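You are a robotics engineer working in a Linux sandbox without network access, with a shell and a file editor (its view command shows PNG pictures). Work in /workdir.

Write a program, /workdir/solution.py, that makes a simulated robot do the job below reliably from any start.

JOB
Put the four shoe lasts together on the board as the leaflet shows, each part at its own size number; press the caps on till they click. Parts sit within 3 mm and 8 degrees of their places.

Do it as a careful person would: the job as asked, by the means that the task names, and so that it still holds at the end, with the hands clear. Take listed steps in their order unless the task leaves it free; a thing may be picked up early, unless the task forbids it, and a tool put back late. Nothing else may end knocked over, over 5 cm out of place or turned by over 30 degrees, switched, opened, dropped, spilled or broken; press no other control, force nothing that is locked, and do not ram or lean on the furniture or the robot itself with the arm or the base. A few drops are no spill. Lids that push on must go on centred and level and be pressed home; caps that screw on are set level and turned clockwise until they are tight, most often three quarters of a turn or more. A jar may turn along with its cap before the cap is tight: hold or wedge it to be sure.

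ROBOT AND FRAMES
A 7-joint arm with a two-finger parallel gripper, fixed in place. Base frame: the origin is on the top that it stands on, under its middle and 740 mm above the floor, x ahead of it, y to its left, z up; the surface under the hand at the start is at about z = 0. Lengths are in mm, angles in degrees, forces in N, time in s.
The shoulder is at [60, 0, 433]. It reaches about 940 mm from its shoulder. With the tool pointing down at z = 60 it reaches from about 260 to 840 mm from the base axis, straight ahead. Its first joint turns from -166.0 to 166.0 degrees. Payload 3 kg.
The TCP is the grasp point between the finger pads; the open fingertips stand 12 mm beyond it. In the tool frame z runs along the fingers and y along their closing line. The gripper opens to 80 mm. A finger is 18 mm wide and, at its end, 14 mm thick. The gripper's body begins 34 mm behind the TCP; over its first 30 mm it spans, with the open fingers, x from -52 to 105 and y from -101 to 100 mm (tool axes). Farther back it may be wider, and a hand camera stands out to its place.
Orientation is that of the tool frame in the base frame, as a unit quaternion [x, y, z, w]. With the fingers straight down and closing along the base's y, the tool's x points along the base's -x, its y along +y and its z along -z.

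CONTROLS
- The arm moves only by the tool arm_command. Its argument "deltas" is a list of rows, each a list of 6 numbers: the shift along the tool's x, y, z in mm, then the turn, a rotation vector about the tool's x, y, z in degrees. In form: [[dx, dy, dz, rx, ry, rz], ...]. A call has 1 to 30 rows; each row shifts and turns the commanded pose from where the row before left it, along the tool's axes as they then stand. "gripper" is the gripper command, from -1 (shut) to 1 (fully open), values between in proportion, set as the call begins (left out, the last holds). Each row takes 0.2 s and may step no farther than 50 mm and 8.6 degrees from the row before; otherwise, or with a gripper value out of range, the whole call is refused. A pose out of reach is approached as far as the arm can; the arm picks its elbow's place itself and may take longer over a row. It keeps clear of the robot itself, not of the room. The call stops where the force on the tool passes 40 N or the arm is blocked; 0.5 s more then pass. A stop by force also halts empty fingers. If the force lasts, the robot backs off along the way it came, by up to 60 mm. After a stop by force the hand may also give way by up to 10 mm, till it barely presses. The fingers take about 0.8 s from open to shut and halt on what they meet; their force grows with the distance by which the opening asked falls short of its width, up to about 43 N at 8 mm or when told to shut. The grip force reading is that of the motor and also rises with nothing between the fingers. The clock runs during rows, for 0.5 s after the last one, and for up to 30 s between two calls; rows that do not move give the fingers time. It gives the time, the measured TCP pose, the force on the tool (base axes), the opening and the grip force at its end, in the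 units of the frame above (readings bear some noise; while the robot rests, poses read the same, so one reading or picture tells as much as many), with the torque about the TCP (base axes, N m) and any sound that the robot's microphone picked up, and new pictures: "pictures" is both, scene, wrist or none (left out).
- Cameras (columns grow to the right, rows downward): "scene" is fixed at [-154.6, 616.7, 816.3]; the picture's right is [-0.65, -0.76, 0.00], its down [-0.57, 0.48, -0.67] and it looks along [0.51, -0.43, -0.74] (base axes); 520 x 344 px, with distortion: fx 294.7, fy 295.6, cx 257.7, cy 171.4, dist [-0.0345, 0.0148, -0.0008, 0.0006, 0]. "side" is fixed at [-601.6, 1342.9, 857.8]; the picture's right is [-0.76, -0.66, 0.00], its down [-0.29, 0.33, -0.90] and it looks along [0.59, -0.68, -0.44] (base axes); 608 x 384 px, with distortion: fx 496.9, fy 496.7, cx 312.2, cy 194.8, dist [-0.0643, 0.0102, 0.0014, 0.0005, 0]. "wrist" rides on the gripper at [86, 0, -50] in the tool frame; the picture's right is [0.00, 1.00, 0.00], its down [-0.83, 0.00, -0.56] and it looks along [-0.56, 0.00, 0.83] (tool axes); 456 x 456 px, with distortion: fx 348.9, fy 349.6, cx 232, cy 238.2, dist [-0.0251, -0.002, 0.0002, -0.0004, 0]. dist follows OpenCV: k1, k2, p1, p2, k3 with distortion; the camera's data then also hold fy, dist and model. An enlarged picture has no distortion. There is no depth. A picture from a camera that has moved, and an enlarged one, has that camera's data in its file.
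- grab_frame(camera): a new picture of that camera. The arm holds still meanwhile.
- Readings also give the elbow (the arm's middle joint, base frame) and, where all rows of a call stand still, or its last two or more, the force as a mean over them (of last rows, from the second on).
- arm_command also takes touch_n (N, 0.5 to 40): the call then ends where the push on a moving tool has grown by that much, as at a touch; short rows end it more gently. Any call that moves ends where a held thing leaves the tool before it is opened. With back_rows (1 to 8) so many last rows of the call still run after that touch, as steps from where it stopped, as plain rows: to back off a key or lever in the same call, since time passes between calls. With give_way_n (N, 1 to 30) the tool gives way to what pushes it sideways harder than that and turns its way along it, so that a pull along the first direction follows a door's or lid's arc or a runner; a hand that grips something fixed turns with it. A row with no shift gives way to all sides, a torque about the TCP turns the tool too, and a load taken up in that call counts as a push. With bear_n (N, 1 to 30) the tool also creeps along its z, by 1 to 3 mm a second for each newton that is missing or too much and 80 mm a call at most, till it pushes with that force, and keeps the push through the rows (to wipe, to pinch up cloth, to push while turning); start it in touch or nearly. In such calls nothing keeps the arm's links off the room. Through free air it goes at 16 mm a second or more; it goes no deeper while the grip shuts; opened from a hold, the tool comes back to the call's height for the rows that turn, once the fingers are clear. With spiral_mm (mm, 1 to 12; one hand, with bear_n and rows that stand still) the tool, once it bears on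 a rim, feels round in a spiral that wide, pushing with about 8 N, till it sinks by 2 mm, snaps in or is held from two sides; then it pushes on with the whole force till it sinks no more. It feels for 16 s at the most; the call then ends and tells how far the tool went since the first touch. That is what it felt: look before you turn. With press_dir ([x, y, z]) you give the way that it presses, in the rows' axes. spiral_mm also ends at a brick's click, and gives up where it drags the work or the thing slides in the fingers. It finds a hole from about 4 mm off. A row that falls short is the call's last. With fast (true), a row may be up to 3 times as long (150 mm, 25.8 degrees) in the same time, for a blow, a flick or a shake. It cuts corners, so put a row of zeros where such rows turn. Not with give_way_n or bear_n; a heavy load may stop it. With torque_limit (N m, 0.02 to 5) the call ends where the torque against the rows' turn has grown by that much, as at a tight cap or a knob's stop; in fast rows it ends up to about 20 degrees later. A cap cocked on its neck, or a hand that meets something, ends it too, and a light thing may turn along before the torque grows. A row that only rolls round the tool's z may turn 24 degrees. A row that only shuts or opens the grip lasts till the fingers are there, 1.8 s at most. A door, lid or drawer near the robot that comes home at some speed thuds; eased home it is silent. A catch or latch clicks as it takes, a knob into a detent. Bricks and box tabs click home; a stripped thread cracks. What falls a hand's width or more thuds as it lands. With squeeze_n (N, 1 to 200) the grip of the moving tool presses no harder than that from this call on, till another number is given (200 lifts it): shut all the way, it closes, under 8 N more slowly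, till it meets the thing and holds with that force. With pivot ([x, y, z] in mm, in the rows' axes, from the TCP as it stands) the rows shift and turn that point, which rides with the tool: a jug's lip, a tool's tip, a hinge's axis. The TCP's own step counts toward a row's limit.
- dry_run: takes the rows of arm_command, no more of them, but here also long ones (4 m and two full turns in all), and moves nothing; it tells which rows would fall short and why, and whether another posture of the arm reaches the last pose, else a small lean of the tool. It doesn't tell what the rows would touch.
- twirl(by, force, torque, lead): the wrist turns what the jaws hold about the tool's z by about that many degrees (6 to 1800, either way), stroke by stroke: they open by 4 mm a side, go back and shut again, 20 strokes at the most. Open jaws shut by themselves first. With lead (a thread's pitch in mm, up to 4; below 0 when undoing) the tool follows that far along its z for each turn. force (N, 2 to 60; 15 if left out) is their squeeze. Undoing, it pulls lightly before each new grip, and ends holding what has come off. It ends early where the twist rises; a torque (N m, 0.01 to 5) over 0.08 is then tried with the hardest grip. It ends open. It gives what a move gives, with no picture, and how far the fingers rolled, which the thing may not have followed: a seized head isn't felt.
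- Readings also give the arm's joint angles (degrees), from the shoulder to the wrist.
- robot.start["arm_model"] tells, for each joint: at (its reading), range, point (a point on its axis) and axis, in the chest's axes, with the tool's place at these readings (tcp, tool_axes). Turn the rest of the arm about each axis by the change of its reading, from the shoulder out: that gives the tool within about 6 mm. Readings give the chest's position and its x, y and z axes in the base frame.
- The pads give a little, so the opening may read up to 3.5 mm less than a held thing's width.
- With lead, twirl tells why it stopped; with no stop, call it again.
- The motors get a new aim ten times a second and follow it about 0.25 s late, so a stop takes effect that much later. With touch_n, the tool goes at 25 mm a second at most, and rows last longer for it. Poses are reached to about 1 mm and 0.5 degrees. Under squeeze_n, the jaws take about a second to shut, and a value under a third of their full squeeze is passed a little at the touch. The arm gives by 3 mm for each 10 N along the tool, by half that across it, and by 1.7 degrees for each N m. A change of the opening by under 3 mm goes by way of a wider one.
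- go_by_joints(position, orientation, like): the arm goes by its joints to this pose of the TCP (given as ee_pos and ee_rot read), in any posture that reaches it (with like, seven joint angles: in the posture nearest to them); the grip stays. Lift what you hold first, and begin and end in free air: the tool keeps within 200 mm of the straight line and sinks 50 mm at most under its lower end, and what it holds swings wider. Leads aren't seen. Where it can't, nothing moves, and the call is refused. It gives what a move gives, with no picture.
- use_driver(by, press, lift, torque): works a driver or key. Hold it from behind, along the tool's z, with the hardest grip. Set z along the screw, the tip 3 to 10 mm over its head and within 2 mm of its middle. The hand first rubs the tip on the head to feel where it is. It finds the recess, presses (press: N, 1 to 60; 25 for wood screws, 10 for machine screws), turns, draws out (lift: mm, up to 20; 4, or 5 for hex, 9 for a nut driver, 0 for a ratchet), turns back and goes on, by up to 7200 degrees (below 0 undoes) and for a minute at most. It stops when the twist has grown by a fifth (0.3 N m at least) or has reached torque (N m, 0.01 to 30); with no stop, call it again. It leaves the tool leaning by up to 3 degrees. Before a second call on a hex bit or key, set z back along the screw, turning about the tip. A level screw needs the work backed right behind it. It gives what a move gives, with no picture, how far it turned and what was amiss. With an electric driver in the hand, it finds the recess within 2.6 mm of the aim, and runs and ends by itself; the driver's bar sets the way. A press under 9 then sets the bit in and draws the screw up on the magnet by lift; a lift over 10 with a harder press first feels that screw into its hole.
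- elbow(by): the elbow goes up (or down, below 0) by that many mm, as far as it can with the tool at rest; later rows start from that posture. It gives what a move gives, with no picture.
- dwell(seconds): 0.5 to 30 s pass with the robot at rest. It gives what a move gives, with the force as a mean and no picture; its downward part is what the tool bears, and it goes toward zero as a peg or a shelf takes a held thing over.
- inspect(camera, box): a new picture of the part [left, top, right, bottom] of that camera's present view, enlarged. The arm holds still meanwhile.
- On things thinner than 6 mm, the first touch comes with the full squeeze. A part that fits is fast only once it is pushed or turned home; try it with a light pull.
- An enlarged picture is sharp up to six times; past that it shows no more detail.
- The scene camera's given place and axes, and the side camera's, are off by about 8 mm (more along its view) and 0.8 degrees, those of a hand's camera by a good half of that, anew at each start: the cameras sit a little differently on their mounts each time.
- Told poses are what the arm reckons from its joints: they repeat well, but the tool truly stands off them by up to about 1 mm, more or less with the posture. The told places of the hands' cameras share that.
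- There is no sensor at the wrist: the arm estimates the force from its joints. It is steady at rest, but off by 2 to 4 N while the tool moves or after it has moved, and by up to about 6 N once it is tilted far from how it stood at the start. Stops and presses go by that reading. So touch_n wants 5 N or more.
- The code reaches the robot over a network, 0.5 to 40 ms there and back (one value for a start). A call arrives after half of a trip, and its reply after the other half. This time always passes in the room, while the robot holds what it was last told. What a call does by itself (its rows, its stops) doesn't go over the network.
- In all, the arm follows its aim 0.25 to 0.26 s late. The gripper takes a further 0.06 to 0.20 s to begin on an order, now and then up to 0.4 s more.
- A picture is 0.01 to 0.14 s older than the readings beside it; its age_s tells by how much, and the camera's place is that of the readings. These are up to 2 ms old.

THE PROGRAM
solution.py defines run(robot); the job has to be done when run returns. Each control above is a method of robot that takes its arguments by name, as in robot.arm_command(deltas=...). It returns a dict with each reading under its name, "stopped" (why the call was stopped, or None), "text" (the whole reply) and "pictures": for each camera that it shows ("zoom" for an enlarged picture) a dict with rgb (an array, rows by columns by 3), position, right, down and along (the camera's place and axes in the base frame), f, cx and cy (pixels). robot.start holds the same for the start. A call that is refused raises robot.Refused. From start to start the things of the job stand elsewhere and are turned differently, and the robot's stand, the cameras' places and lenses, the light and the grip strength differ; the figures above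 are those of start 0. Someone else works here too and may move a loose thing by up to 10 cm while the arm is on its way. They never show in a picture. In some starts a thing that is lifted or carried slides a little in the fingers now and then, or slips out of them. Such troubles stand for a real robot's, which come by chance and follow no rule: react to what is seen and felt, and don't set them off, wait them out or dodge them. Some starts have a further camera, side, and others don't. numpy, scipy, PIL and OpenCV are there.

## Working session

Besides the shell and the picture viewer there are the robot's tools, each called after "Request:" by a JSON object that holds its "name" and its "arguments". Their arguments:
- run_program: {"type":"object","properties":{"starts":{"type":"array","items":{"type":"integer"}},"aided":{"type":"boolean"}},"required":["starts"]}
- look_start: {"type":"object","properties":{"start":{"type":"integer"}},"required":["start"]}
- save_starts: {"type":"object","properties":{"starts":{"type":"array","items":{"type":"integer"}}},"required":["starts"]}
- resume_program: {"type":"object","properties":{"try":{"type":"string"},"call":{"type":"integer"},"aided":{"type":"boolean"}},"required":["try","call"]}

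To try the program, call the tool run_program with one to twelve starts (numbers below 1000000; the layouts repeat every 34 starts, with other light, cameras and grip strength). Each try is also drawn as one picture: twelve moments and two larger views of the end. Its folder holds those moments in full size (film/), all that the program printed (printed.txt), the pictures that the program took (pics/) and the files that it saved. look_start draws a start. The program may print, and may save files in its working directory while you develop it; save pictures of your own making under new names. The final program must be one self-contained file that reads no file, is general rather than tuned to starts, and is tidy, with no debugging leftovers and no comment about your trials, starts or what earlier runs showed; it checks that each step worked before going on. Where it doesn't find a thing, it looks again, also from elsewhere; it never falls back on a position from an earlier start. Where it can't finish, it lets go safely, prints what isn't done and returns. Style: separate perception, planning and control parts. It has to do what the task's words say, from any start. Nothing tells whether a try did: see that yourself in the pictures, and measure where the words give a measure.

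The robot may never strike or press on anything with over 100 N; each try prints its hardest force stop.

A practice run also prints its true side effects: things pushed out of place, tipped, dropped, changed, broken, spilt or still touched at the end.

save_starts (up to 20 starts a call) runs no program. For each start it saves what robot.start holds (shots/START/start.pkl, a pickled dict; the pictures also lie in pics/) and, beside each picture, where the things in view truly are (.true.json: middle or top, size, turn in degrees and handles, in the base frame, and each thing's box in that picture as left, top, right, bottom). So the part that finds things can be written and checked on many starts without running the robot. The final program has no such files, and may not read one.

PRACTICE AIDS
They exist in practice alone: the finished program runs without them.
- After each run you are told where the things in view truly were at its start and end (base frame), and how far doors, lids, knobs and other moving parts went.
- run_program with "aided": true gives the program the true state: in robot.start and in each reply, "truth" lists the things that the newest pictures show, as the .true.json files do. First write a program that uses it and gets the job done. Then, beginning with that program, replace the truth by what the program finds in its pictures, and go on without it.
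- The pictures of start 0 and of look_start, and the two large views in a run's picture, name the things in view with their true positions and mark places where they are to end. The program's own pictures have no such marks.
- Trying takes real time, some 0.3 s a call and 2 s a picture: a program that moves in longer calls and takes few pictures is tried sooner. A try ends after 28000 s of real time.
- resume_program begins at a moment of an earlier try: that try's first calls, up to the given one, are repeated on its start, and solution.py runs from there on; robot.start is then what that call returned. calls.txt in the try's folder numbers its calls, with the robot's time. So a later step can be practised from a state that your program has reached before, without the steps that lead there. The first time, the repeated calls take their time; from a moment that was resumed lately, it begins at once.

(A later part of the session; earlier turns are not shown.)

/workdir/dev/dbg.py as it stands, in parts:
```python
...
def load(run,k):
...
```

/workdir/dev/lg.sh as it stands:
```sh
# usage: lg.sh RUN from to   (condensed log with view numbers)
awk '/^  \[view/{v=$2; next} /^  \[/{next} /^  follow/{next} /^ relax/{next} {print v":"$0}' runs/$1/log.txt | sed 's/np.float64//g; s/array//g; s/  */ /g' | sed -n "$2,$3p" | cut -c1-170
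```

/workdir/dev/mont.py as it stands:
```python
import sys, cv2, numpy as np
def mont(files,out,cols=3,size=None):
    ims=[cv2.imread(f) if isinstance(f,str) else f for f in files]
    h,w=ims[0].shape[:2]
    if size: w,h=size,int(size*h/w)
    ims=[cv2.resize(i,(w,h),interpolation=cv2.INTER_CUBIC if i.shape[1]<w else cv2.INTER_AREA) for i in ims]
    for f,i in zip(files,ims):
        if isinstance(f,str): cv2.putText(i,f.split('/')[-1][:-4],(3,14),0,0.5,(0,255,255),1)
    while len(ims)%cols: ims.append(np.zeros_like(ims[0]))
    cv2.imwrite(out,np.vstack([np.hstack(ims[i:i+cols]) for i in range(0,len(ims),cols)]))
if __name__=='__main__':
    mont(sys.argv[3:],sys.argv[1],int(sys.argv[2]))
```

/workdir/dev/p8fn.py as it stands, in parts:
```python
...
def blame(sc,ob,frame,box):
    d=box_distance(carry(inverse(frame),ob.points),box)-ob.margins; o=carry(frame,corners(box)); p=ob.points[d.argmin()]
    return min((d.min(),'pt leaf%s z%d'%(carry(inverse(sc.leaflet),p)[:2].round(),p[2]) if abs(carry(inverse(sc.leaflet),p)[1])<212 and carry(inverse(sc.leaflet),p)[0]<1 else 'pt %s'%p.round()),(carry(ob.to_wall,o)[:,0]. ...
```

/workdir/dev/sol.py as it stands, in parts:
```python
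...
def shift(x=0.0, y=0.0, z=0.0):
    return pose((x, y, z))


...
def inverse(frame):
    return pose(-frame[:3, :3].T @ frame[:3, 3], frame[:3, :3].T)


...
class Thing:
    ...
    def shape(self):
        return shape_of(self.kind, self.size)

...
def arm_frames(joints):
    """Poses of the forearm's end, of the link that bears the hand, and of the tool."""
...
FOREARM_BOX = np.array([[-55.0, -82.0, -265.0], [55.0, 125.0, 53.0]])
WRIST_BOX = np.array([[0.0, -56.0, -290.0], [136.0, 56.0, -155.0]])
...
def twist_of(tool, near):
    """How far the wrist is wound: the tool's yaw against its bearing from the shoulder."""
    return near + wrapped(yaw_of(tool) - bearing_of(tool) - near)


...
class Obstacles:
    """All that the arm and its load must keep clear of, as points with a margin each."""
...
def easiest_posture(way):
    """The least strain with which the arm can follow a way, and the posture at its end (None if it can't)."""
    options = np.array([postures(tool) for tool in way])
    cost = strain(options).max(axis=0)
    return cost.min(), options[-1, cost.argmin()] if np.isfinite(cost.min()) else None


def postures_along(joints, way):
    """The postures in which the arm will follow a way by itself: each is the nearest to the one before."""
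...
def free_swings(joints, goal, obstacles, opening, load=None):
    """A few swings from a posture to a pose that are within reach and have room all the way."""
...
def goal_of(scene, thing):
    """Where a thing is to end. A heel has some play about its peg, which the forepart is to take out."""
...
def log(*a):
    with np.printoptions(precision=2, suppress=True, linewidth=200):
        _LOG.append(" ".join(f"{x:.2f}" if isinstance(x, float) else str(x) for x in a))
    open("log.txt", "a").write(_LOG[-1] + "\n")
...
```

Request:
{"name": "run_program", "arguments": {"starts": [41,42,48,37,44,58]}}

```text
start 41: the program ran to its end; ended at 692 s after 516 calls; force stops 2, the hardest at 40 N; side effects: none; picture: runs/021_start41/film.png
truly, at the start (base frame, mm): heel block middle [172.0, -301.0, 30.0], turned -120.0 degrees; last forepart middle [262.0, 331.0, 25.0], turned 152.0 degrees; heel block middle [579.0, 245.0, 32.0], turned -41.0 degrees; last forepart middle [468.0, -337.0, 27.0], turned 142.0 degrees; heel block middle [367.0, -451.0, 33.0], turned 102.0 degrees; last forepart middle [372.0, 463.0, 28.0], turned -105.0 degrees; heel block middle [128.0, 282.0, 35.0], turned 121.0 degrees; last forepart middle [403.0, -215.0, 30.0], turned -82.0 degrees; size cap middle [98.0, 363.0, 6.0], turned 31.0 degrees; size cap middle [268.0, -233.0, 6.0], turned -114.0 degrees; size cap middle [331.0, -390.0, 6.0], turned 41.0 degrees; size cap middle [159.0, 117.0, 6.0], turned 39.0 degrees; leaflet middle [587.0, -47.0, 133.0], turned -92.0 degrees
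truly, at the end (base frame, mm): heel block middle [389.0, 168.0, 44.0], turned -90.0 degrees; last forepart middle [323.0, 170.0, 39.0], turned -90.0 degrees; heel block middle [391.0, 76.0, 46.0], turned -89.0 degrees; last forepart middle [319.0, 77.0, 41.0], turned -89.0 degrees; heel block middle [393.0, -16.0, 47.0], turned -90.0 degrees; last forepart middle [315.0, -15.0, 42.0], turned -90.0 degrees; heel block middle [397.0, -108.0, 49.0], turned -90.0 degrees; last forepart middle [311.0, -107.0, 44.0], turned -90.0 degrees; size cap middle [394.0, 168.0, 75.0], turned -139.0 degrees; size cap middle [397.0, 76.0, 78.0], turned 119.0 degrees; size cap middle [400.0, -16.0, 81.0], turned -88.0 degrees; size cap middle [404.0, -108.0, 84.0], turned 57.0 degrees; leaflet middle [587.0, -47.0, 133.0], turned -92.0 degrees
heel 21: the arm stopped: stopped in row 5: the held thing left the tool; the commanded pose is now the measured one
forepart 21: the arm stopped: stopped in row 3: the held thing left the tool; the commanded pose is now the measured one
forepart 25: no place for it is in reach
cap 27: it is no longer where it was
All four lasts are together.

start 42: the program ran to its end; ended at 394 s after 325 calls; force stops 0; side effects: none; picture: runs/021_start42/film.png
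truly, at the start (base frame, mm): heel block middle [381.0, -53.0, 30.0], turned -29.0 degrees; last forepart middle [181.0, 450.0, 25.0], turned -40.0 degrees; heel block middle [94.0, 366.0, 32.0], turned -118.0 degrees; last forepart middle [745.0, 52.0, 27.0], turned -42.0 degrees; heel block middle [405.0, -152.0, 33.0], turned 110.0 degrees; last forepart middle [151.0, 550.0, 28.0], turned 133.0 degrees; heel block middle [13.0, 492.0, 35.0], turned 122.0 degrees; last forepart middle [540.0, 46.0, 30.0], turned -108.0 degrees; size cap middle [-45.0, 328.0, 6.0], turned 112.0 degrees; size cap middle [597.0, -103.0, 6.0], turned 119.0 degrees; size cap middle [639.0, -87.0, 6.0], turned -53.0 degrees; size cap middle [107.0, 680.0, 6.0], turned 38.0 degrees; leaflet middle [479.0, 357.0, 133.0], turned -45.0 degrees
truly, at the end (base frame, mm): heel block middle [226.0, 322.0, 44.0], turned -45.0 degrees; last forepart middle [179.0, 275.0, 39.0], turned -44.0 degrees; heel block middle [294.0, 259.0, 46.0], turned -46.0 degrees; last forepart middle [241.0, 209.0, 41.0], turned -45.0 degrees; heel block middle [360.0, 196.0, 47.0], turned -45.0 degrees; last forepart middle [303.0, 141.0, 42.0], turned -45.0 degrees; heel block middle [427.0, 133.0, 49.0], turned -45.0 degrees; last forepart middle [365.0, 74.0, 44.0], turned -45.0 degrees; size cap middle [230.0, 326.0, 75.0], turned -164.0 degrees; size cap middle [298.0, 264.0, 78.0], turned 104.0 degrees; size cap middle [364.0, 201.0, 81.0], turned 62.0 degrees; size cap middle [432.0, 138.0, 84.0], turned -45.0 degrees; leaflet middle [479.0, 357.0, 133.0], turned -45.0 degrees
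All four lasts are together.

start 48: the program ran to its end; ended at 446 s after 355 calls; force stops 0; side effects: none; picture: runs/021_start48/film.png
truly, at the start (base frame, mm): heel block middle [294.0, -295.0, 30.0], turned -69.0 degrees; last forepart middle [357.0, 317.0, 25.0], turned 26.0 degrees; heel block middle [413.0, 448.0, 32.0], turned 42.0 degrees; last forepart middle [433.0, -300.0, 27.0], turned -5.0 degrees; heel block middle [341.0, -414.0, 33.0], turned 168.0 degrees; last forepart middle [241.0, 294.0, 28.0], turned -2.0 degrees; heel block middle [164.0, 476.0, 35.0], turned -117.0 degrees; last forepart middle [540.0, -449.0, 30.0], turned 162.0 degrees; size cap middle [314.0, 400.0, 6.0], turned 13.0 degrees; size cap middle [32.0, -327.0, 6.0], turned 106.0 degrees; size cap middle [179.0, -465.0, 6.0], turned 95.0 degrees; size cap middle [491.0, 237.0, 6.0], turned 165.0 degrees; leaflet middle [598.0, -18.0, 133.0], turned -90.0 degrees
truly, at the end (base frame, mm): heel block middle [388.0, 118.0, 44.0], turned -90.0 degrees; last forepart middle [322.0, 119.0, 39.0], turned -90.0 degrees; heel block middle [390.0, 26.0, 46.0], turned -90.0 degrees; last forepart middle [318.0, 27.0, 41.0], turned -90.0 degrees; heel block middle [393.0, -66.0, 47.0], turned -90.0 degrees; last forepart middle [314.0, -65.0, 42.0], turned -90.0 degrees; heel block middle [396.0, -158.0, 49.0], turned -89.0 degrees; last forepart middle [310.0, -157.0, 44.0], turned -90.0 degrees; size cap middle [393.0, 118.0, 75.0], turned -118.0 degrees; size cap middle [396.0, 26.0, 78.0], turned 86.0 degrees; size cap middle [400.0, -66.0, 81.0], turned 35.0 degrees; size cap middle [403.0, -158.0, 84.0], turned 176.0 degrees; leaflet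 middle [598.0, -18.0, 133.0], turned -90.0 degrees
forepart 25: the arm stopped: stopped in row 5: the held thing left the tool; the commanded pose is now the measured one
All four lasts are together.

start 37: the program ran to its end; ended at 1158 s after 874 calls; force stops 0; side effects: none; picture: runs/021_start37/film.png
truly, at the start (base frame, mm): heel block middle [324.0, -475.0, 30.0], turned -152.0 degrees; last forepart middle [351.0, 351.0, 25.0], turned -27.0 degrees; heel block middle [220.0, 211.0, 32.0], turned 63.0 degrees; last forepart middle [419.0, -370.0, 27.0], turned -95.0 degrees; heel block middle [132.0, -365.0, 33.0], turned -99.0 degrees; last forepart middle [44.0, 256.0, 28.0], turned -8.0 degrees; heel block middle [212.0, 439.0, 35.0], turned 52.0 degrees; last forepart middle [320.0, -280.0, 30.0], turned -98.0 degrees; size cap middle [441.0, 336.0, 6.0], turned 52.0 degrees; size cap middle [474.0, -265.0, 6.0], turned -11.0 degrees; size cap middle [498.0, -219.0, 6.0], turned -162.0 degrees; size cap middle [538.0, 334.0, 6.0], turned 90.0 degrees
truly, at the end (base frame, mm): heel block middle [338.0, 118.0, 44.0], turned -90.0 degrees; last forepart middle [272.0, 119.0, 39.0], turned -90.0 degrees; heel block middle [340.0, 26.0, 46.0], turned -90.0 degrees; last forepart middle [268.0, 27.0, 41.0], turned -90.0 degrees; heel block middle [343.0, -66.0, 47.0], turned -89.0 degrees; last forepart middle [264.0, -66.0, 42.0], turned -90.0 degrees; heel block middle [347.0, -158.0, 49.0], turned -90.0 degrees; last forepart middle [261.0, -157.0, 44.0], turned -90.0 degrees; size cap middle [343.0, 118.0, 75.0], turned -11.0 degrees; size cap middle [346.0, 26.0, 78.0], turned -50.0 degrees; size cap middle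 [350.0, -66.0, 81.0], turned -162.0 degrees; size cap middle [354.0, -158.0, 84.0], turned 1.0 degrees; leaflet middle [536.0, 31.0, 133.0], turned -89.0 degrees
heel 27: the arm stopped: stopped in row 16: the held thing left the tool; the commanded pose is now the measured one
heel 27: it is not between the fingers
forepart 21: the arm stopped: stopped in row 5: the held thing left the tool; the commanded pose is now the measured one
forepart 25: no place for it is in reach
forepart 27: the arm stopped: stopped in row 5: the held thing left the tool; the commanded pose is now the measured one
forepart 21: no place for it is in reach
forepart 25: the arm stopped: stopped in row 5: the held thing left the tool; the commanded pose is now the measured one
forepart 21: no place for it is in reach
forepart 25: no place for it is in reach
forepart 21: no place for it is in reach
forepart 21: no place for it is in reach
forepart 21: no place for it is in reach
forepart 21: no place for it is in reach
cap 25: it has shifted in the fingers
cap 27: the arm stopped: stopped in row 15: the held thing left the tool; the commanded pose is now the measured one
cap 27: the arm stopped: out of reach
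All four lasts are together.

start 44: the program ran to its end; ended at 474 s after 389 calls; force stops 0; side effects: none; picture: runs/021_start44/film.png
truly, at the start (base frame, mm): heel block middle [374.0, -344.0, 30.0], turned 124.0 degrees; last forepart middle [425.0, 453.0, 25.0], turned -149.0 degrees; heel block middle [318.0, 540.0, 32.0], turned -22.0 degrees; last forepart middle [420.0, -225.0, 27.0], turned -77.0 degrees; heel block middle [275.0, -238.0, 33.0], turned 11.0 degrees; last forepart middle [601.0, 525.0, 28.0], turned 147.0 degrees; heel block middle [233.0, 472.0, 35.0], turned -3.0 degrees; last forepart middle [379.0, -113.0, 30.0], turned -84.0 degrees; size cap middle [179.0, 593.0, 6.0], turned -176.0 degrees; size cap middle [256.0, -314.0, 6.0], turned -40.0 degrees; size cap middle [98.0, -212.0, 6.0], turned 140.0 degrees; size cap middle [547.0, 383.0, 6.0], turned 103.0 degrees
truly, at the end (base frame, mm): heel block middle [388.0, 268.0, 44.0], turned -90.0 degrees; last forepart middle [321.0, 269.0, 39.0], turned -90.0 degrees; heel block middle [391.0, 176.0, 46.0], turned -89.0 degrees; last forepart middle [318.0, 176.0, 41.0], turned -89.0 degrees; heel block middle [393.0, 84.0, 47.0], turned -90.0 degrees; last forepart middle [314.0, 85.0, 42.0], turned -89.0 degrees; heel block middle [396.0, -8.0, 49.0], turned -89.0 degrees; last forepart middle [309.0, -8.0, 44.0], turned -89.0 degrees; size cap middle [394.0, 268.0, 75.0], turned 147.0 degrees; size cap middle [397.0, 176.0, 78.0], turned -169.0 degrees; size cap middle [400.0, 84.0, 81.0], turned 59.0 degrees; size cap middle [403.0, -8.0, 84.0], turned 133.0 degrees; leaflet middle [576.0, 60.0, 133.0], turned -92.0 degrees
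cap 21: it is not between the fingers
cap 25: the arm stopped: out of reach
All four lasts are together.

start 58: the program ran to its end; ended at 808 s after 663 calls; force stops 0; side effects: none; picture: runs/021_start58/film.png
truly, at the start (base frame, mm): heel block middle [26.0, -637.0, 30.0], turned -131.0 degrees; last forepart middle [411.0, -7.0, 25.0], turned 56.0 degrees; heel block middle [304.0, 114.0, 32.0], turned 37.0 degrees; last forepart middle [61.0, -533.0, 27.0], turned -3.0 degrees; heel block middle [-2.0, -392.0, 33.0], turned 34.0 degrees; last forepart middle [633.0, -151.0, 28.0], turned -65.0 degrees; heel block middle [582.0, 40.0, 35.0], turned 2.0 degrees; last forepart middle [-187.0, -298.0, 30.0], turned 165.0 degrees; size cap middle [439.0, 68.0, 6.0], turned -15.0 degrees; size cap middle [8.0, -321.0, 6.0], turned -174.0 degrees; size cap middle [-91.0, -542.0, 6.0], turned -108.0 degrees; size cap middle [663.0, 15.0, 6.0], turned 0.0 degrees; leaflet middle [433.0, -392.0, 133.0], turned -139.0 degrees
truly, at the end (base frame, mm): heel block middle [393.0, -155.0, 44.0], turned -136.0 degrees; last forepart middle [348.0, -108.0, 39.0], turned -136.0 degrees; heel block middle [330.0, -223.0, 46.0], turned -135.0 degrees; last forepart middle [280.0, -171.0, 41.0], turned -135.0 degrees; heel block middle [267.0, -290.0, 47.0], turned -135.0 degrees; last forepart middle [212.0, -233.0, 42.0], turned -135.0 degrees; heel block middle [204.0, -357.0, 49.0], turned -135.0 degrees; last forepart middle [144.0, -296.0, 44.0], turned -135.0 degrees; size cap middle [397.0, -159.0, 75.0], turned -118.0 degrees; size cap middle [335.0, -227.0, 78.0], turned 70.0 degrees; size cap middle [272.0, -295.0, 81.0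], turned 28.0 degrees; size cap middle [209.0, -362.0, 84.0], turned -154.0 degrees; leaflet middle [433.0, -392.0, 133.0], turned -139.0 degrees
heel 21: the arm stopped: stopped in row 7: the held thing left the tool; the commanded pose is now the measured one
forepart 21: the arm stopped: stopped in row 5: the held thing left the tool; the commanded pose is now the measured one
forepart 25: it does not sit at its place
forepart 21: the arm stopped: stopped in row 8: the held thing left the tool; the commanded pose is now the measured one
forepart 21: the arm stopped: stopped in row 5: the held thing left the tool; the commanded pose is now the measured one
forepart 21: the arm stopped: stopped in row 21: the held thing left the tool; the commanded pose is now the measured one
All four lasts are together.
```

```bash
cd /workdir; grep -n "STOP\|SWING\|REFUSED" runs/021_start41/log.txt | cut -c1-230; echo; sh dev/lg.sh 021_start41 1 400 | grep -n "no place" ; sh dev/lg.sh 021_start41 1 400 | grep -B14 -A8 "no place"
```

```text
29: STOP [-13.  17. -40. 162.  64.  12. -86.] [171.9, -300.6, 141.6] [-0.2, 0.7, -1.1] 0.00 stopped in row 5: the held thing left the tool; the commanded pose is 
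107: STOP [ 21.  30.   5. 151.   6.   5.  20.] [392.1, 168.4, 65.8] [1.0, 0.4, -0.9] 26.20 stopped in row 1: the force on the tool changed by as much as was aske
111: STOP [ 20.  30.   6. 150.   5.   9.  19.] [392.9, 168.4, 65.9] [-1.0, 1.5, -0.2] 26.00 stopped in row 2: the force on the tool changed by as much as was aske
151: STOP [ 13.  33.   0. 158.   1. -11.  12.] [388.2, 75.8, 53.9] [0.4, 1.2, -1.4] 36.50 stopped in row 2: the force on the tool passed its limit at 40 N (the 
166: STOP [ 42.  15.  10. 159. -23.   6.   6.] [256.9, 307.0, 135.4] [0.3, 0.4, -0.8] 0.00 stopped in row 3: the held thing left the tool; the commanded pose is 
220: STOP [ 47.  47.  -4. 120.   8.  14. -98.] [462.9, 368.6, 30.0] [1.5, 0.6, 1.2] 49.50 stopped in row 2: the force on the tool changed by as much as was aske
251: STOP [  55.   42.  -17.  162.   -4.  -33. -135.] [339.3, 168.9, 50.9] [0.5, -0.2, -0.1] 45.10 egrees)
254: STOP [  55.   43.  -17.  162.   -4.  -34. -134.] [339.3, 168.7, 47.2] [1.0, -0.6, -0.1] 45.10 egrees)
258: STOP [  56.   43.  -17.  161.   -3.  -33. -134.] [339.2, 167.7, 44.8] [0.5, -0.5, -0.4] 45.10 egrees)
309: STOP [ -1.  48. -25. 132. 108.  16.   5.] [374.5, -272.3, 24.5] [0.4, 0.4, -0.3] 56.80 stopped in row 2: the force on the tool changed by as much as was aske
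444: STOP [-12.  24.   0. 157.  26.  -0. -37.] [404.2, -107.3, 95.5] [-0.6, 1.3, -1.0] 18.90 stopped in row 1: the force on the tool passed its limit at 40 N (the 

92:65:TROUBLE forepart 25: no place for it is in reach
56: at grasp [ 0.43 0.85 -0. -0. -0. -1.2 ] 0.97 0.61 [ 0.08 0.12 -0.47 -0.27 0.15 0.16]
56: width 47.30 48.86 39.00
57: in hand [ 0.17 1.07 -0.1 -0.16 -0.34 -0.77] 0.96 0.60 47.30
58: in hand [-0.04 0.06 -0.02 -0.12 -0.03 -0.07] 0.96 0.61 47.30
62: in hand [ 0.07 -0.02 -0.09 -0.07 0.36 0.02] 0.97 0.51 47.10
62: entry [ 0.55 -0.68 -7.19 -0.2 0.22 -0.03] [1.3, 0.2, -1.3] askew [-0. -0.28 -0. 0. 0. -0.43]
62: down [-0.14 -0.24 -0.25 0.11 -0.23 0.4 ] [0.5, 1.2, 1.7]
63: confirm forepart 23 True [-1.47 -0.48 -0. 0. 0. 1.01] 1.49
63:take forepart 25 [414.27 449.37 0. ] tilt 0.00 cost 0.00 lean 0.00 t 319.20
64: hover [-0.77 -0.41 -0. -0. -0. -0.12] 0.97 0.93 [ 52.7 33.2 1.1 122.6 -1.7 24. -110.2]
65: at grasp [ 0.24 0.27 -0. 0. -0. 0.62] 0.94 0.54 [-0.47 0.56 -0.49 0.03 -0.29 -0.09]
65: width 49.70 51.34 39.10
65: WRIST no [337.63 -14.94 43.57] [10 10 10 10 10 10 10 10 10 10 10 10 10 10 -1 10]
65: WRIST no [337.63 -14.94 43.57] [10 10 10 10 10 10 10 10 10 10 10 10 10 10 10 -1 10]
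65:TROUBLE forepart 25: no place for it is in reach
66: in hand [ 0.65 1.02 -0.64 -0.02 -0.49 -0.66] 0.93 0.59 49.70
66: set down forepart 25 [477.49 350.49 0. ] 134.00 tilt 0.00 lean 0.41
66: STOP [ 47. 47. -4. 120. 8. 14. -98.] [462.9, 368.6, 30.0] [1.5, 0.6, 1.2] 49.50 stopped in row 2: the force on the tool changed by as much as was aske
68:search forepart 25 [443.61 387.28 28.4 ] False [446.26 380.16 25. ]
71: identify forepart 25 [0.52 0.98 0.61] 0.85 [478.66 351.57 -0.56]
71:take forepart 21 [250.04 301.54 -0. ] tilt 0.00 cost 1.50 lean 15.00 t 361.60
72: hover [-0.16 0.95 -0. 0. 0. 0.33] 0.99 0.92 [ 80.4 23.4 -18.3 143. 11.6 30.1 -14.7]
73: at grasp [ 0.37 0.2 -0. -0. -0. -0.25] 0.71 0.61 [ 0.27 0.62 0.19 -0.2 0.19 0.27]
```

```bash
cd /workdir && sh dev/lg.sh 021_start37 1 600 | grep -v "entry\|seated\|down \[\| board\|confirm\| width\|at grasp" | sed -n 30,190p | cut -c1-200
```

```text
34:take heel 27 [324.43 176.57 27.76] tilt 100.42 cost 2.94 lean 45.39 t 182.90
35: hover [ 0.05 -0.08 -2.11 0.18 -0.63 -0.54] 0.98 0.95 [ 53.7 28.6 10.9 145.1 -70.5 52.2 -15.9]
37: in hand [-0.36 0.38 0.29 1.73 0.12 -0.06] 0.96 0.52 71.50
37: set down heel 27 [231.34 423.34 6.81] -17.97 tilt 22.22 lean 35.00
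37: STOP [ 52. 51. 19. 111. -20. 57. -166.] [195.1, 429.0, 26.7] [-0.1, 1.2, 1.6] 71.50 stopped in row 2: the force on the tool changed by as much as was aske
38:search heel 27 [193.42 422.87 36.63] False [197.17 421.58 25. ]
41: identify heel 27 [0.94 0.47 0.48 0.44 0.39] 0.70 [227.66 413.96 -1.84]
41:take heel 27 [227.83 413.93 -0. ] tilt 0.00 cost 0.70 lean 0.00 t 232.10
42: hover [ 0.04 0.92 -0. -0. 0. 0.73] 0.97 0.96 [ 36.7 23.5 29. 144. -37.4 18.8 -61.6]
43:TROUBLE heel 27: it is not between the fingers
44:take heel 27 [182.2 472.49 -0. ] tilt 0.00 cost 1.50 lean 15.00 t 240.50
45: hover [ 0.02 0.84 -0. 0. 0. -0.09] 0.99 1.00 [ 60.3 29.4 22.8 129.5 -47. 36. -36.8]
47: in hand [-0.17 0.62 -0.04 -0. 0.19 0.26] 0.96 0.53 41.00
48: in hand [ 0.02 0.04 0.15 -0.02 0.09 -0.13] 0.96 0.63 41.00
49: in hand [-0.24 -0.01 -0.33 -0.02 0.58 -0.06] 0.95 0.67 41.00
50:take forepart 21 [368.71 383.62 -0. ] tilt 0.00 cost 0.00 lean 0.00 t 271.70
51: hover [-0.62 -0.15 0. 0. 0. 0.7 ] 0.98 0.92 [ 15.9 29.8 28.5 137.6 -41.7 20.9 -161.7]
52: STOP [ 14. 29. 30. 138. -41. 22. -163.] [360.9, 367.7, 136.3] [-1.2, 0.6, -2.3] 0.00 stopped in row 5: the held thing left the tool; the commanded pose is 
52:TROUBLE forepart 21: the arm stopped: stopped in row 5: the held thing left the tool; the commanded pose is now the measured one
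54:search forepart 21 [360.9 367.7 0. ] False [354.48 383.47 25. ]
57: identify forepart 21 [0.97 0.64 0.47 0.43] 0.22 [389.74 401.38 -1.28]
57:take forepart 23 [ 460.88 -373.18 0. ] tilt 0.00 cost 0.00 lean 0.00 t 314.00
58: hover [-0.25 0.68 -0. 0. 0. -1.05] 0.94 0.93 [ -71.2 33.9 23.5 127. -32.2 25.1 -198.4]
60: in hand [ 2.43 -1.21 -6.94 0.22 2.01 0.99] 0.90 0.89 44.50
61: in hand [ 0.59 -0.1 -0.52 0.26 0.08 0.24] 0.96 0.88 44.50
65: in hand [-0.03 0.06 0.07 0.17 0.29 0.07] 0.97 0.84 44.50
66:take forepart 25 [ 54.62 298.03 -0. ] tilt 0.00 cost 0.00 lean 0.00 t 347.70
67: hover [-2.59 -3.71 -0. -0. 0. 0.3 ] 0.97 0.94 [ 97.7 12.6 -16.4 171.8 -39.4 -5.2 -140.4]
68: STOP [ 61. 4. 22. 174. -31. 3. -148.] [49.0, 279.6, 155.4] [-1.2, 0.9, -4.0] 49.90 shoulder); short by 6.0 mm and 0.0 degrees)
68:joints allow a turn about 
68: WRIST no [285.84 -66.45 43.67] [ 10 9 -5 -16 -8 3 10 10 10 10 10 10 10 10]
68: WRIST no [285.84 -66.45 43.67] [ 9 2 -6 -16 -6 4 10 10 10 10 10 10 10 10 10 10]
68:TROUBLE forepart 25: no place for it is in reach
69: in hand [-2.96 -0.46 9.63 -0.08 15.81 0.31] 0.89 0.51 49.90
69: DRY [ 60.8 4.2 21.7 174. -31.1 2.5 -148.2] 15 [121.96 414.28 26.37] would fall short: row 1, 2 (row 1: joint 4 at its end (1 is at the shoulder); short by 13.0 mm and
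69: set down forepart 25 [141.46 412.53 0. ] 174.00 tilt 0.00 lean 15.81
69: STOP [ 53. 43. 22. 141. 12. 2. -116.] [122.6, 413.8, 28.6] [1.0, 0.9, -1.0] 49.90 stopped in row 2: the force on the tool changed by as much as was aske
71:search forepart 25 [ 91.86 418.94 28.4 ] False [ 97.72 411.81 25. ]
74: identify forepart 25 [0.5 0.96 0.63] 1.55 [140.48 410.57 -2.93]
74:take forepart 27 [ 369.23 -288.34 0. ] tilt 0.00 cost 0.00 lean 0.00 t 393.80
75: hover [ 0.06 -0.56 -0. 0. 0. 0.3 ] 0.97 0.94 [ -63.3 19.7 12.8 152. -27. 9.8 -196.9]
76: STOP [ -71. 18. 20. 152. -30. 12. -195.] [345.9, -284.7, 140.5] [1.0, 1.2, -1.5] 0.00 stopped in row 5: the held thing left the tool; the commanded pose is 
76:TROUBLE forepart 27: the arm stopped: stopped in row 5: the held thing left the tool; the commanded pose is now the measured one
78:search forepart 27 [ 345.9 -284.7 0. ] False [ 353.68 -275.4 25. ]
81: identify forepart 27 [0.42 0.62 0.97] 0.31 [ 388.85 -245.34 -1.27]
81:take forepart 21 [389.81 401.07 -0. ] tilt 0.00 cost 1.50 lean 15.00 t 439.00
82: hover [-0.98 -0.11 -0. 0. 0. -0.18] 0.98 0.92 [ 10.4 33.7 34.3 135.6 -89.8 21.7 -79.2]
83: WRIST no [286.87 116.59 40.14] [ 10 10 10 10 10 -13 10 10 10]
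83: WRIST no [286.87 116.59 40.14] [ 10 10 10 10 10 10 -13 10 10 10]
83:TROUBLE forepart 21: no place for it is in reach
84: in hand [ 0.2 -0.61 0.1 0.07 -0.57 0.49] 0.98 0.48 45.40
84: set down forepart 21 [321.96 390.07 0. ] 150.00 tilt 0.00 lean 15.57
86:search forepart 21 [286.18 412.1 25.5 ] False [287.04 405.48 25. ]
89: identify forepart 21 [0.96 0.49 0.42] 1.17 [320.58 390.61 -1.98]
89:take forepart 25 [140.11 409.45 -0. ] tilt 0.00 cost 1.50 lean 15.00 t 490.90
90: hover [-1.26 -2.33 -0. 0. 0. 0.54] 0.99 0.92 [ 73.4 21.7 10.5 144.8 -55.3 23. -37. ]
91: STOP [ 72. 20. 12. 146. -53. 24. -40.] [91.1, 417.3, 135.5] [1.2, 2.1, -1.8] 0.00 stopped in row 5: the held thing left the tool; the commanded pose is 
91:TROUBLE forepart 25: the arm stopped: stopped in row 5: the held thing left the tool; the commanded pose is now the measured one
93:search forepart 25 [ 91.1 417.3 0. ] False [ 91.19 427.68 25. ]
96: identify forepart 25 [0.49 0.97 0.65] 0.45 [116.55 465.98 -1.41]
96:take forepart 27 [ 388.67 -245.07 -0. ] tilt 0.00 cost 1.50 lean 15.00 t 529.50
97: hover [-0.95 0.47 -0. 0. 0. -0.37] 0.95 0.93 [ 4.2 29.7 -44.1 143.7 72.9 37. 26.4]
99: in hand [ 1.45 -1. -2.62 0.02 0.77 0.72] 0.87 0.53 51.80
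100: in hand [-0.12 -0.04 0.35 0.1 0.79 0.14] 0.89 0.53 51.80
104: in hand [-0.06 0.03 0.11 0.04 0.25 0.05] 0.87 0.48 51.80
104: STOP [ -91. 42. 29. 150. -151. 14. -97.] [283.7, -158.1, 50.1] [0.7, 0.0, -3.3] 51.10 stopped in row 2: the force on the tool changed by as much as was aske
105:take forepart 21 [320.41 390.29 -0. ] tilt 0.00 cost 0.00 lean 0.00 t 574.20
106: hover [-0.82 -1.41 -0. -0. -0. 0.78] 0.97 0.92 [ 51.8 25. 5.2 140.9 -9. 14.6 -84.2]
107: WRIST no [289.04 116.6 40.75] [ 10 10 10 10 10 10 -10 6 -2]
107: WRIST no [289.04 116.6 40.75] [10 10 10 10 10 10 10 10 -7 6 -2]
107:TROUBLE forepart 21: no place for it is in reach
108: in hand [ 0.38 -0.41 -0.29 -0.06 0.16 0.14] 0.96 0.62 44.80
108: set down forepart 21 [309.46 368.42 0. ] 150.00 tilt 0.00 lean 0.00
108: STOP [ 55. 41. 0. 138. -15. 1. -80.] [293.1, 377.6, 26.8] [-0.1, 2.6, -0.6] 44.80 stopped in row 2: the force on the tool changed by as much as was aske
110:search forepart 21 [273.68 390.45 25.5 ] False [274.92 381.93 25. ]
113: identify forepart 21 [0.97 0.49] 0.86 [308.19 367.15 -1.66]
113:take forepart 25 [116.76 464.86 -0. ] tilt 0.00 cost 0.00 lean 0.00 t 618.40
114: hover [-1.81 -0.52 -0. -0. 0. -0.14] 0.99 0.93 [ 50. 26.8 27.1 142. -42. 18.1 -119. ]
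115: WRIST no [285.72 -66.45 43.31] [ 10 10 10 10 10 10 10 10 10 10 10 10 10 10 10 6 -1 -16 -12 10 10]
115: WRIST no [285.72 -66.45 43.31] [10 10 10 10 10 10 10 10 10 10 10 10 10 10 10 10 10 10 10 10 -7 9 10]
115:TROUBLE forepart 25: no place for it is in reach
116: in hand [ 0.2 -0.55 -0.02 0.03 -0.77 0.31] 0.97 0.48 50.00
116: set down forepart 25 [146.69 462.26 0. ] 174.00 tilt 0.00 lean 0.72
116: STOP [ 71. 43. 5. 132. -37. 7. -63.] [124.2, 466.5, 29.4] [0.4, 1.2, -0.6] 50.00 stopped in row 2: the force on the tool changed by as much as was aske
118:search forepart 25 [ 97.08 468.66 28.4 ] False [103.09 463.86 25. ]
121: identify forepart 25 [0.5 0.96] 0.97 [145.75 462.9 -1.89]
121:take forepart 21 [308.56 367.3 -0. ] tilt 0.00 cost 3.00 lean 30.00 t 660.20
122: hover [-1.28 -0.94 -0. 0. 0. 0.25] 0.99 1.00 [ 67.6 27.9 3.5 135.4 -57.1 37.8 -27.1]
123: WRIST no [284.07 116.58 38.24] [10 10 10 10 10 10 10 -2 10]
123: WRIST no [284.07 116.58 38.24] [10 10 10 10 10 10 10 10 10 -2 10]
123:TROUBLE forepart 21: no place for it is in reach
124: in hand [ 0.08 -0.52 0.29 -0.01 -0.37 0.36] 0.96 0.36 46.10
124: set down forepart 21 [309.46 368.42 0. ] 150.00 tilt 0.00 lean 30.37
124: STOP [ 91. 46. -25. 132. -44. 17. -33.] [288.3, 380.7, 24.0] [2.1, 2.9, -0.8] 46.10 stopped in row 2: the force on the tool changed by as much as was aske
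126:search forepart 21 [273.68 390.45 25.5 ] False [274.6 382.81 25. ]
129: identify forepart 21 [0.97 0.48] 1.21 [307.72 367.74 -2.23]
129:take forepart 25 [144.7 462.08 -0. ] tilt 0.00 cost 1.50 lean 15.00 t 704.70
130: hover [-1.67 -1.46 -0. 0. 0. 0.22] 0.99 0.92 [ 96.8 25.7 -9.8 138.3 -32. 20.5 -55.3]
132: in hand [ 2.1 -0.94 -4.86 -0.03 0.28 0.65] 0.93 0.49 48.80
133: in hand [-0.01 -0.08 0.13 0.12 0.8 0.19] 0.97 0.49 48.80
137: in hand [-0.06 0.02 0.15 0.11 0.42 0.1 ] 0.95 0.49 48.80
138:take forepart 21 [307.88 367.51 -0. ] tilt 0.00 cost 1.50 lean 15.00 t 741.60
139: hover [-0.88 -1. -0. -0. 0. 0.56] 0.98 0.92 [105.7 29.8 -34.6 144.4 8.1 14.5 -82.9]
140: WRIST no [286.93 116.59 40.28] [ 10 10 10 10 10 -14 10 10 10]
140: WRIST no [286.93 116.59 40.28] [ 10 10 10 10 10 10 8 -13 10 10 10]
140:TROUBLE forepart 21: no place for it is in reach
141: in hand [-0.05 -0.48 0.37 -0.04 0.02 0.25] 0.95 0.50 45.40
141: set down forepart 21 [283.15 384.92 0. ] 154.00 tilt 0.00 lean 14.98
141: STOP [ 82. 43. -18. 136. -32. 5. -53.] [264.1, 395.5, 26.2] [-0.1, 1.3, -0.9] 45.40 stopped in row 2: the force on the tool changed by as much as was aske
143:search forepart 21 [245.92 404.41 25.5 ] False [247.73 398. 25. ]
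146: identify forepart 21 [0.97] 1.01 [281.7 385.05 -1.9 ]
146:take forepart 21 [281.82 384.88 -0. ] tilt 0.00 cost 4.50 lean 0.00 t 784.80
147: hover [-0.76 -1.22 -0. -0. -0. 0.57] 0.96 0.92 [ 56.9 22.1 4.1 145.8 -7.4 12. -85.4]
148: WRIST no [289.81 116.6 45.66] [10 10 10 10 10 10 -2 7 -2]
148: WRIST no [289.81 116.6 45.66] [10 10 10 10 10 10 10 10 -4 7 -2]
148:TROUBLE forepart 21: no place for it is in reach
149: in hand [ 0.31 -0.48 -0.7 0.24 -0.2 0.38] 0.96 0.74 43.40
149: set down forepart 21 [283.15 384.92 0. ] 154.00 tilt 0.00 lean 0.15
151:search forepart 21 [245.92 404.41 25.5 ] False [248. 397.18 25. ]
154: identify forepart 21 [0.97] 0.69 [281.86 384.01 -1.29]
154:take forepart 21 [281.91 383.92 -0. ] tilt 0.00 cost 0.00 lean 0.00 t 824.70
155: hover [-0.98 -1.22 -0. -0. 0. 0.61] 0.96 0.92 [ 47.3 23.5 11.1 145.3 -19.4 12.1 -76.5]
156: WRIST no [290.45 116.6 40.55] [10 10 10 10 10 10 -8 3 -5]
156: WRIST no [290.45 116.6 40.55] [10 10 10 10 10 10 10 10 -4 3 -5]
156:TROUBLE forepart 21: no place for it is in reach
157: in hand [ 0.34 -0.25 -0.37 -0.09 0.08 0.12] 0.96 0.56 44.80
157: set down forepart 21 [283.15 384.92 0. ] 154.00 tilt 0.00 lean 0.00
157: STOP [ 56. 42. 2. 137. -26. 2. -72.] [267.1, 393.9, 26.5] [0.4, 1.3, 0.8] 44.80 stopped in row 2: the force on the tool changed by as much as was aske
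159:search forepart 21 [245.92 404.41 25.5 ] False [247.93 398.04 25. ]
162: identify forepart 21 [0.97] 0.68 [281.79 385.32 -2.36]
162:take forepart 21 [281.88 385.02 -0. ] tilt 0.00 cost 6.00 lean 15.00 t 864.30
163: hover [-0.59 -0.81 -0. 0. -0. 0.43] 0.98 0.92 [ 55.9 23.7 9.1 140.6 -50.1 24.5 -41.5]
165: in hand [ 1.31 -0.82 -2.55 0.09 -1. 0.77] 0.93 0.46 43.00
166: in hand [ 0.15 -0.1 -0.54 0.19 0.05 0.35] 0.98 0.45 43.00
170: in hand [ 0.09 -0.03 -0.25 0.09 0.02 0.1 ] 0.98 0.43 43.00
171:take cap 21 [441.11 336.33 -0. ] tilt 0.00 cost 0.00 lean 0.00 t 897.00
172: hover [-0.62 -1.47 -0. 0. -0. -0. ] 0.94 1.00 [ 60.4 31.5 -15.3 132.1 25.2 18.9 -36.7]
174: in hand [ 0.13 0.21 -0.46 -1.37 0.79 0. ] 0.84 0.47 19.30
174: seat [ 0.55 -2.01 -0. -0. 0. -0. ] 0.93 1.00
174: pressed [-0.43 0.82 -1.3 0.36 -0.11 0.04] [-0.5, 2.3, 26.9] heard: snap
175: WRIST no [ 474.65 -264.29 14.2 ] [10 10 10 10 10 10 10 10 10 10 10 10 10 10 10 -5]
175: WRIST no [ 474.65 -264.29 14.2 ] [10 10 10 10 10 10 10 10 10 10 10 10 10 10 10 -4]
175:take cap 23 [ 474.65 -264.29 -0. ] tilt 0.00 cost 0.00 lean 0.00 t 925.80
176: hover [-0.88 -1.48 -0. 0. -0. 0. ] 0.89 1.00 [-37.9 28.8 4.1 136. -7.8 15.5 -66.9]
178: in hand [ 0.08 0.06 -0.47 -0.68 0.82 -0. ] 0.88 0.44 18.90
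178: seat [ 0.2 -1.64 -0. -0. 0. -0. ] 0.93 1.00
178: pressed [ 1.01 1.05 -1.41 0.45 -0.17 -0.2 ] [-1.7, 4.5, 25.1] heard: snap
179:take cap 25 [ 497.45 -219.87 -0. ] tilt 0.00 cost 3.00 lean 30.00 t 954.70
180: hover [ 0.45 0.15 -0. -0. -0. -0. ] 0.93 1.00 [ -84.1 48.6 42.3 121.9 -11.1 38.7 -117.8]
182: in hand [ -0.24 -1.39 -1.46 -10.16 1.79 -0. ] 0.69 0.67 19.10
182:TROUBLE cap 25: it has shifted in the fingers
183: in hand [ 0.05 0.37 -0.06 0.39 -0.08 0. ] 0.74 0.69 19.10
183: set down cap 25 [ 334.41 -351.5 1.7 ] 37.85 tilt 9.92 lean 30.00
185:search cap 25 [ 333.97 -350.66 7.11] False [ 334.52 -347.72 5.5 ]
188: identify cap 25 0.78 ((0.0), ([ 334.33, -348.97, -0. ]))
188: identify cap 27 0.00 False
189:search cap 27 [536.89 333.48 5.5 ] True []
189: WRIST no [537.09 333.94 14.2 ] [10 10 10 10 10 10 10 10 10 10 10 10 10 10 10 10 10 -1]
189: WRIST no [537.09 333.94 14.2 ] [10 10 10 10 10 10 10 10 10 10 10 10 10 10 10 10 10 -1]
189: WRIST no [537.09 333.94 14.2 ] [ 10 10 10 10 10 10 10 10 10 10 10 10 10 10 10 10 10 10 10 10 10 10 10 10 10 10 10 10 10 10 10 10 -6 -24 -43]
189: WRIST no [537.09 333.94 14.2 ] [ 10 10 10 10 10 10 10 10 10 10 10 10 10 10 10 10 10 10 10 10 10 10 10 10 10 10 10 10 10 10 10 10 -6 -24 -43]
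```

```bash
cd /workdir && export OMP_NUM_THREADS=1 OPENBLAS_NUM_THREADS=1 && cat dev/p8fn.py; cat > dev/d6.py <<'E'
import sys; sys.path.insert(0,'dev')
from dbg import *
from p8fn import blame
import re
run=sys.argv[1]
L=open(f'runs/{run}/log.txt').read().splitlines()
for k in map(int,sys.argv[2:]):
    v,sc,held=load(run,k+1); th=held
    i=next(i for i,l in enumerate(L) if l.startswith(f'  [view {k} '))
    hov=next(l for l in L[i::-1] if l.startswith(' hover')); q=np.array(re.findall(r'\[([^\]]*)\]',hov)[-1].split(),float)
    q=list(postures_along(q,[v.tool]))[-1]
    ih=inverse(v.tool)@th.pose; goal=goal_of(sc,th); end=goal@inverse(ih); high=shift(z=max(45.,105-goal[2,3]))@goal@shift(x=22)@inverse(ih)
    o0=Obstacles(sc,without=[th],margin=0.); o10=Obstacles(sc,without=[th],margin=10.)
    print(k,th,'easiest',easiest_posture([high,end])[1].round(),'twist',round(twist_of(v.tool,-q[4]-q[6])))
    for sw in itertools.islice(free_swings(q,high,o10,v.opening,(ih,th.shape.box)),1):
        for t,j in zip(sw+[end],postures_along(q,sw+[end])):
            w=min((blame(sc,o0,f,box),n) for f,box,n in zip(arm_frames(j),(FOREARM_BOX,WRIST_BOX),('forearm','wrist')))
            print('   ',t[:3,3].round(),j.round(),'%.0f %s %s'%(*w[0],w[1]),'| easy',easiest_posture([t])[1].round())
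E
python dev/d6.py 021_start37 83 107 115; python dev/d6.py 021_start41 65
```

```text
import sys,collections; sys.path.insert(0,'dev')
from lay import *
NAMES=['tip','shank','tip','shank','palm','block','camera','stalk','flange']
def blame(sc,ob,frame,box):
    d=box_distance(carry(inverse(frame),ob.points),box)-ob.margins; o=carry(frame,corners(box)); p=ob.points[d.argmin()]
    return min((d.min(),'pt leaf%s z%d'%(carry(inverse(sc.leaflet),p)[:2].round(),p[2]) if abs(carry(inverse(sc.leaflet),p)[1])<212 and carry(inverse(sc.leaflet),p)[0]<1 else 'pt %s'%p.round()),(carry(ob.to_wall,o)[:,0].min()-ob.wall_margin,'wall'),(o[:,2].min()-1,'table'),(box_distance(carry(ob.to_board,o),BOARD_BOX).min()-1,'board'))
83 forepart 21 easiest [  -9.   36.   22.  156. -148.   29.  -23.] twist 150
    [346. 344. 165.] [ -13.   32.   55.  142.  -61.   31. -107.] 109 pt [120.  60. 480.] forearm | easy [  53.   16.   -2.  148.   -3.   15. -148.]
    [343. 307. 160.] [ -16.   27.   52.  148.  -65.   25. -102.] 93 pt [120.  60. 480.] forearm | easy [  51.   14.   -4.  154.   -8.    9. -143.]
    [337. 271. 155.] [-19.  24.  51. 152. -73.  21. -95.] 86 pt [120.  60. 480.] forearm | easy [  55.   13.  -11.  160.  -11.    3. -140.]
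    [328. 236. 150.] [-16.  19.  43. 156. -82.  15. -86.] 72 pt [120.  60. 480.] forearm | easy [  67.   13.  -17.  165.   21.   -3. -162.]
    [316. 203. 146.] [-18.  17.  40. 159. -97.  13. -72.] 55 pt [120.  60. 480.] forearm | easy [  46.   14.   10.  165.   57.  -11. -191.]
    [301. 172. 141.] [ -24.   17.   43.  162. -111.   14.  -59.] 50 pt [120.  36. 480.] forearm | easy [  12.   13.   10.  159. -116.    6.  -48.]
    [284. 143. 136.] [ -30.   16.   46.  165. -123.   17.  -47.] 47 pt [120. -12. 480.] forearm | easy [   7.   12.   14.  162. -131.    9.  -32.]
    [265. 117. 131.] [ -36.   15.   49.  169. -133.   20.  -36.] 35 pt [120.  60. 409.] wrist | easy [  13.   10.    8.  165. -144.   12.  -16.]
    [287. 117.  40.] [ -28.   42.   33.  158. -144.   36.  -38.] 47 pt [120.  12. 219.] forearm | easy [  -9.   36.   22.  156. -148.   29.  -23.]
107 forepart 21 easiest [ -17.   39.   21.  152. -123.   16.  -56.] twist 92
    [316. 360. 135.] [ 45.  21.   7. 146. -10.  13. -92.] 171 pt [120.  60. 480.] forearm | easy [  54.   21.    1.  147.    0.   13. -100.]
    [319. 321. 135.] [ 41.  19.   7. 152. -12.  10. -98.] 150 pt [120.  60. 480.] forearm | easy [  50.   19.    1.  152.    0.   10. -107.]
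    [319. 282. 134.] [  37.   17.    7.  157.  -14.    7. -104.] 128 pt [120.  60. 480.] forearm | easy [  47.   16.    1.  157.    1.    7. -114.]
    [316. 245. 134.] [  34.   15.    5.  161.  -16.    4. -110.] 105 pt [120.  60. 480.] forearm | easy [  43.   14.    0.  162.    1.    4. -122.]
    [308. 210. 133.] [  32.   13.    2.  166.  -20.    1. -114.] 80 pt [120.  60. 480.] forearm | easy [  52.   13.   -4.  165.   30.    2. -150.]
    [298. 176. 133.] [  33.   11.   -4.  170.  -24.   -2. -119.] 49 pt [120.  60. 290.] forearm | easy [  60.   13.   -8.  166.   60.    2. -180.]
    [284. 145. 132.] [  38.   12.  -19.  172.  -48.   -5. -108.] -10 pt [120.  60. 314.] forearm | easy [  9.  13.   5. 167. -78.   1. -84.]
    [267. 117. 132.] [ 59.  17. -46. 172. -72. -13. -95.] 6 pt [120. -12. 314.] forearm | easy [  21.   13.  -13.  166. -100.   -3.  -71.]
    [289. 117.  41.] [  53.   45.  -30.  163.  -43.  -31. -112.] -2 pt [120.  12. 242.] forearm | easy [  27.   38.    0.  167.    0.  -26. -154.]
115 forepart 25 easiest [ 32.  39. -23. 155. 127.  18.  64.] twist 150
    [142. 431. 138.] [  43.   24.   29.  145.  -40.   18. -124.] 142 pt [ 96.  60. 480.] forearm | easy [  78.   20.    1.  147.   -0.   13. -152.]
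    [177. 410. 138.] [  39.   23.   27.  147.  -39.   16. -126.] 134 pt [ 96.  60. 480.] forearm | easy [  74.   19.    0.  149.    0.   12. -155.]
    [209. 387. 138.] [  36.   21.   25.  149.  -38.   14. -130.] 126 pt [ 96.  60. 480.] forearm | easy [  69.   18.   -0.  152.    1.   10. -158.]
    [238. 362. 138.] [  32.   20.   24.  151.  -37.   13. -132.] 117 pt [120.  60. 480.] forearm | easy [  63.   17.    1.  154.   -0.    9. -160.]
    [263. 334. 138.] [  29.   19.   22.  154.  -36.   11. -136.] 107 pt [120.  60. 480.] forearm | easy [  59.   16.    0.  156.    1.    8. -162.]
    [285. 305. 137.] [  26.   17.   19.  156.  -35.   10. -138.] 98 pt [120.  60. 480.] forearm | easy [  53.   15.    1.  158.   -1.    7. -164.]
    [304. 275. 137.] [  23.   16.   17.  158.  -34.    8. -142.] 89 pt [120.  60. 480.] forearm | easy [  48.   15.    0.  160.    0.    6. -167.]
    [319. 244. 137.] [  20.   15.   15.  160.  -34.    7. -144.] 80 pt [120.  60. 480.] forearm | easy [  44.   14.    0.  162.    1.    5. -170.]
    [330. 213. 137.] [  16.   14.   13.  162.  -35.    5. -146.] 68 pt [120.  60. 480.] forearm | easy [  38.   13.    0.  164.   -0.    3. -172.]
    [338. 182. 136.] [  13.   13.   11.  164.  -36.    4. -148.] 57 pt [120.  60. 480.] forearm | easy [  40.   12.   -3.  165.   15.    2. -185.]
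    [343. 150. 136.] [  10.   13.    8.  165.  -38.    3. -149.] 47 pt [120.  60. 480.] forearm | easy [  11.   12.    7.  166.  -36.    3. -150.]
    [344. 120. 136.] [   8.   12.    5.  167.  -39.    1. -150.] 38 pt [120.  60. 480.] forearm | easy [  -0.   13.   10.  166.  -49.    3. -143.]
    [343.  91. 136.] [   6.   11.    0.  169.  -40.   -0. -152.] 31 pt [120.  60. 290.] forearm | easy [  -9.   12.   12.  166.  -58.    3. -138.]
    [338.  62. 136.] [   6.   11.   -6.  171.  -42.   -2. -154.] 23 pt [120.  60. 290.] forearm | easy [ -19.   13.   15.  167.  -67.    3. -134.]
    [331.  36. 135.] [   8.   10.  -12.  172.  -43.   -3. -155.] 15 pt [120.  36. 290.] forearm | easy [ -26.   12.   15.  167.  -74.    3. -131.]
    [321.  11. 135.] [   7.   11.  -20.  172.  -54.   -4. -149.] 6 pt [120.  12. 314.] forearm | easy [ -25.   12.    8.  168.  -79.    2. -130.]
    [309. -12. 135.] [  10.   12.  -29.  172.  -64.   -6. -143.] -1 pt [120. -36. 314.] forearm | easy [ -21.   12.   -2.  168.  -85.   -0. -126.]
    [296. -32. 135.] [  17.   14.  -43.  172.  -73.  -10. -137.] -16 pt [120. -60. 314.] forearm | easy [   4.   15.  -31.  166. -101.   -8. -110.]
    [280. -51. 135.] [  30.   22.  -59.  172.  -78.  -19. -132.] -12 pt [120. -60. 314.] forearm | easy [ -16.   13.  -17.  166. -109.   -4. -107.]
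    [264. -67. 134.] [ -24.   13.  -14.  165. -120.   -4.  -98.] 16 pt [120. -60. 480.] forearm | easy [-10.  13.  12. 166. 118.  -3.  64.]
    [286. -66.  43.] [ -45.   36.   11.  151. -137.   10.  -78.] 70 pt [120. -60. 219.] forearm | easy [ 32.  39. -23. 155. 127.  18.  64.]
65 forepart 25 easiest [ 40.  39. -22. 150. 117.  15.  85.] twist 112
    [410. 417. 138.] [  49.   30.    1.  127.   -2.   23. -114.] 224 pt [401. 175.  74.] forearm | easy [  51.   30.   -1.  127.   -0.   23. -116.]
    [422. 378. 138.] [  45.   28.    1.  131.   -3.   21. -119.] 210 pt [401. 175.  74.] forearm | easy [  47.   28.   -0.  131.   -1.   21. -121.]
    [431. 339. 138.] [  41.   26.    1.  135.   -3.   19. -124.] 201 pt leaf[-128. -210.] z225 forearm | easy [  42.   26.   -0.  135.   -1.   19. -125.]
    [437. 301. 137.] [  37.   24.    2.  139.   -3.   17. -128.] 181 pt leaf[-128. -210.] z225 forearm | easy [  38.   24.    0.  139.   -1.   17. -130.]
    [439. 263. 137.] [  32.   22.    2.  143.   -4.   15. -132.] 172 pt leaf[-120. -210.] z212 wrist | easy [  36.   22.   -1.  143.    0.   15. -136.]
    [438. 227. 137.] [  28.   20.    2.  147.   -4.   13. -137.] 166 pt leaf[-120. -210.] z212 wrist | easy [  32.   20.   -1.  147.   -0.   13. -140.]
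    [434. 192. 137.] [  24.   19.    2.  150.   -5.   11. -142.] 160 pt [120.  60. 480.] forearm | easy [  28.   19.   -0.  150.   -1.   11. -144.]
    [427. 158. 136.] [  20.   17.    2.  154.   -5.    9. -146.] 147 pt [120.  60. 480.] forearm | easy [  23.   17.   -0.  154.   -1.    9. -149.]
    [418. 127. 136.] [  17.   16.    2.  158.   -5.    7. -150.] 134 pt [120.  60. 480.] forearm | easy [  19.   16.   -0.  158.   -1.    7. -154.]
    [405.  97. 136.] [  13.   14.    1.  161.   -6.    5. -155.] 121 pt [120.  60. 480.] forearm | easy [  16.   14.   -1.  161.    0.    4. -160.]
    [391.  70. 136.] [   9.   13.    1.  165.   -6.    2. -160.] 108 pt [120.  60. 480.] forearm | easy [  12.   13.   -0.  165.   -0.    2. -164.]
    [375.  45. 135.] [   6.   12.   -0.  168.   -9.    0. -162.] 93 pt [120.  60. 480.] forearm | easy [  -9.   13.    6.  166.  -40.    2. -140.]
    [356.  22. 135.] [   3.   11.   -2.  171.  -12.   -2. -166.] 73 pt [120.  60. 290.] forearm | easy [ -23.   13.   12.  166.  -60.    3. -130.]
    [337.   2. 135.] [   1.   10.  -12.  172.  -37.   -3. -152.] 27 pt [120.  36. 290.] forearm | easy [ -29.   12.   11.  167.  -72.    3. -125.]
    [316. -15. 135.] [   6.   11.  -25.  172.  -59.   -6. -140.] -1 pt [120. -12. 314.] forearm | easy [ -33.   12.    9.  168.  -84.    2. -121.]
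    [338. -15.  44.] [  17.   41.  -26.  162.  -42.  -25. -144.] 12 pt [120. -12. 219.] forearm | easy [  -3.   36.    0.  165.    0.  -22. -184.]
```

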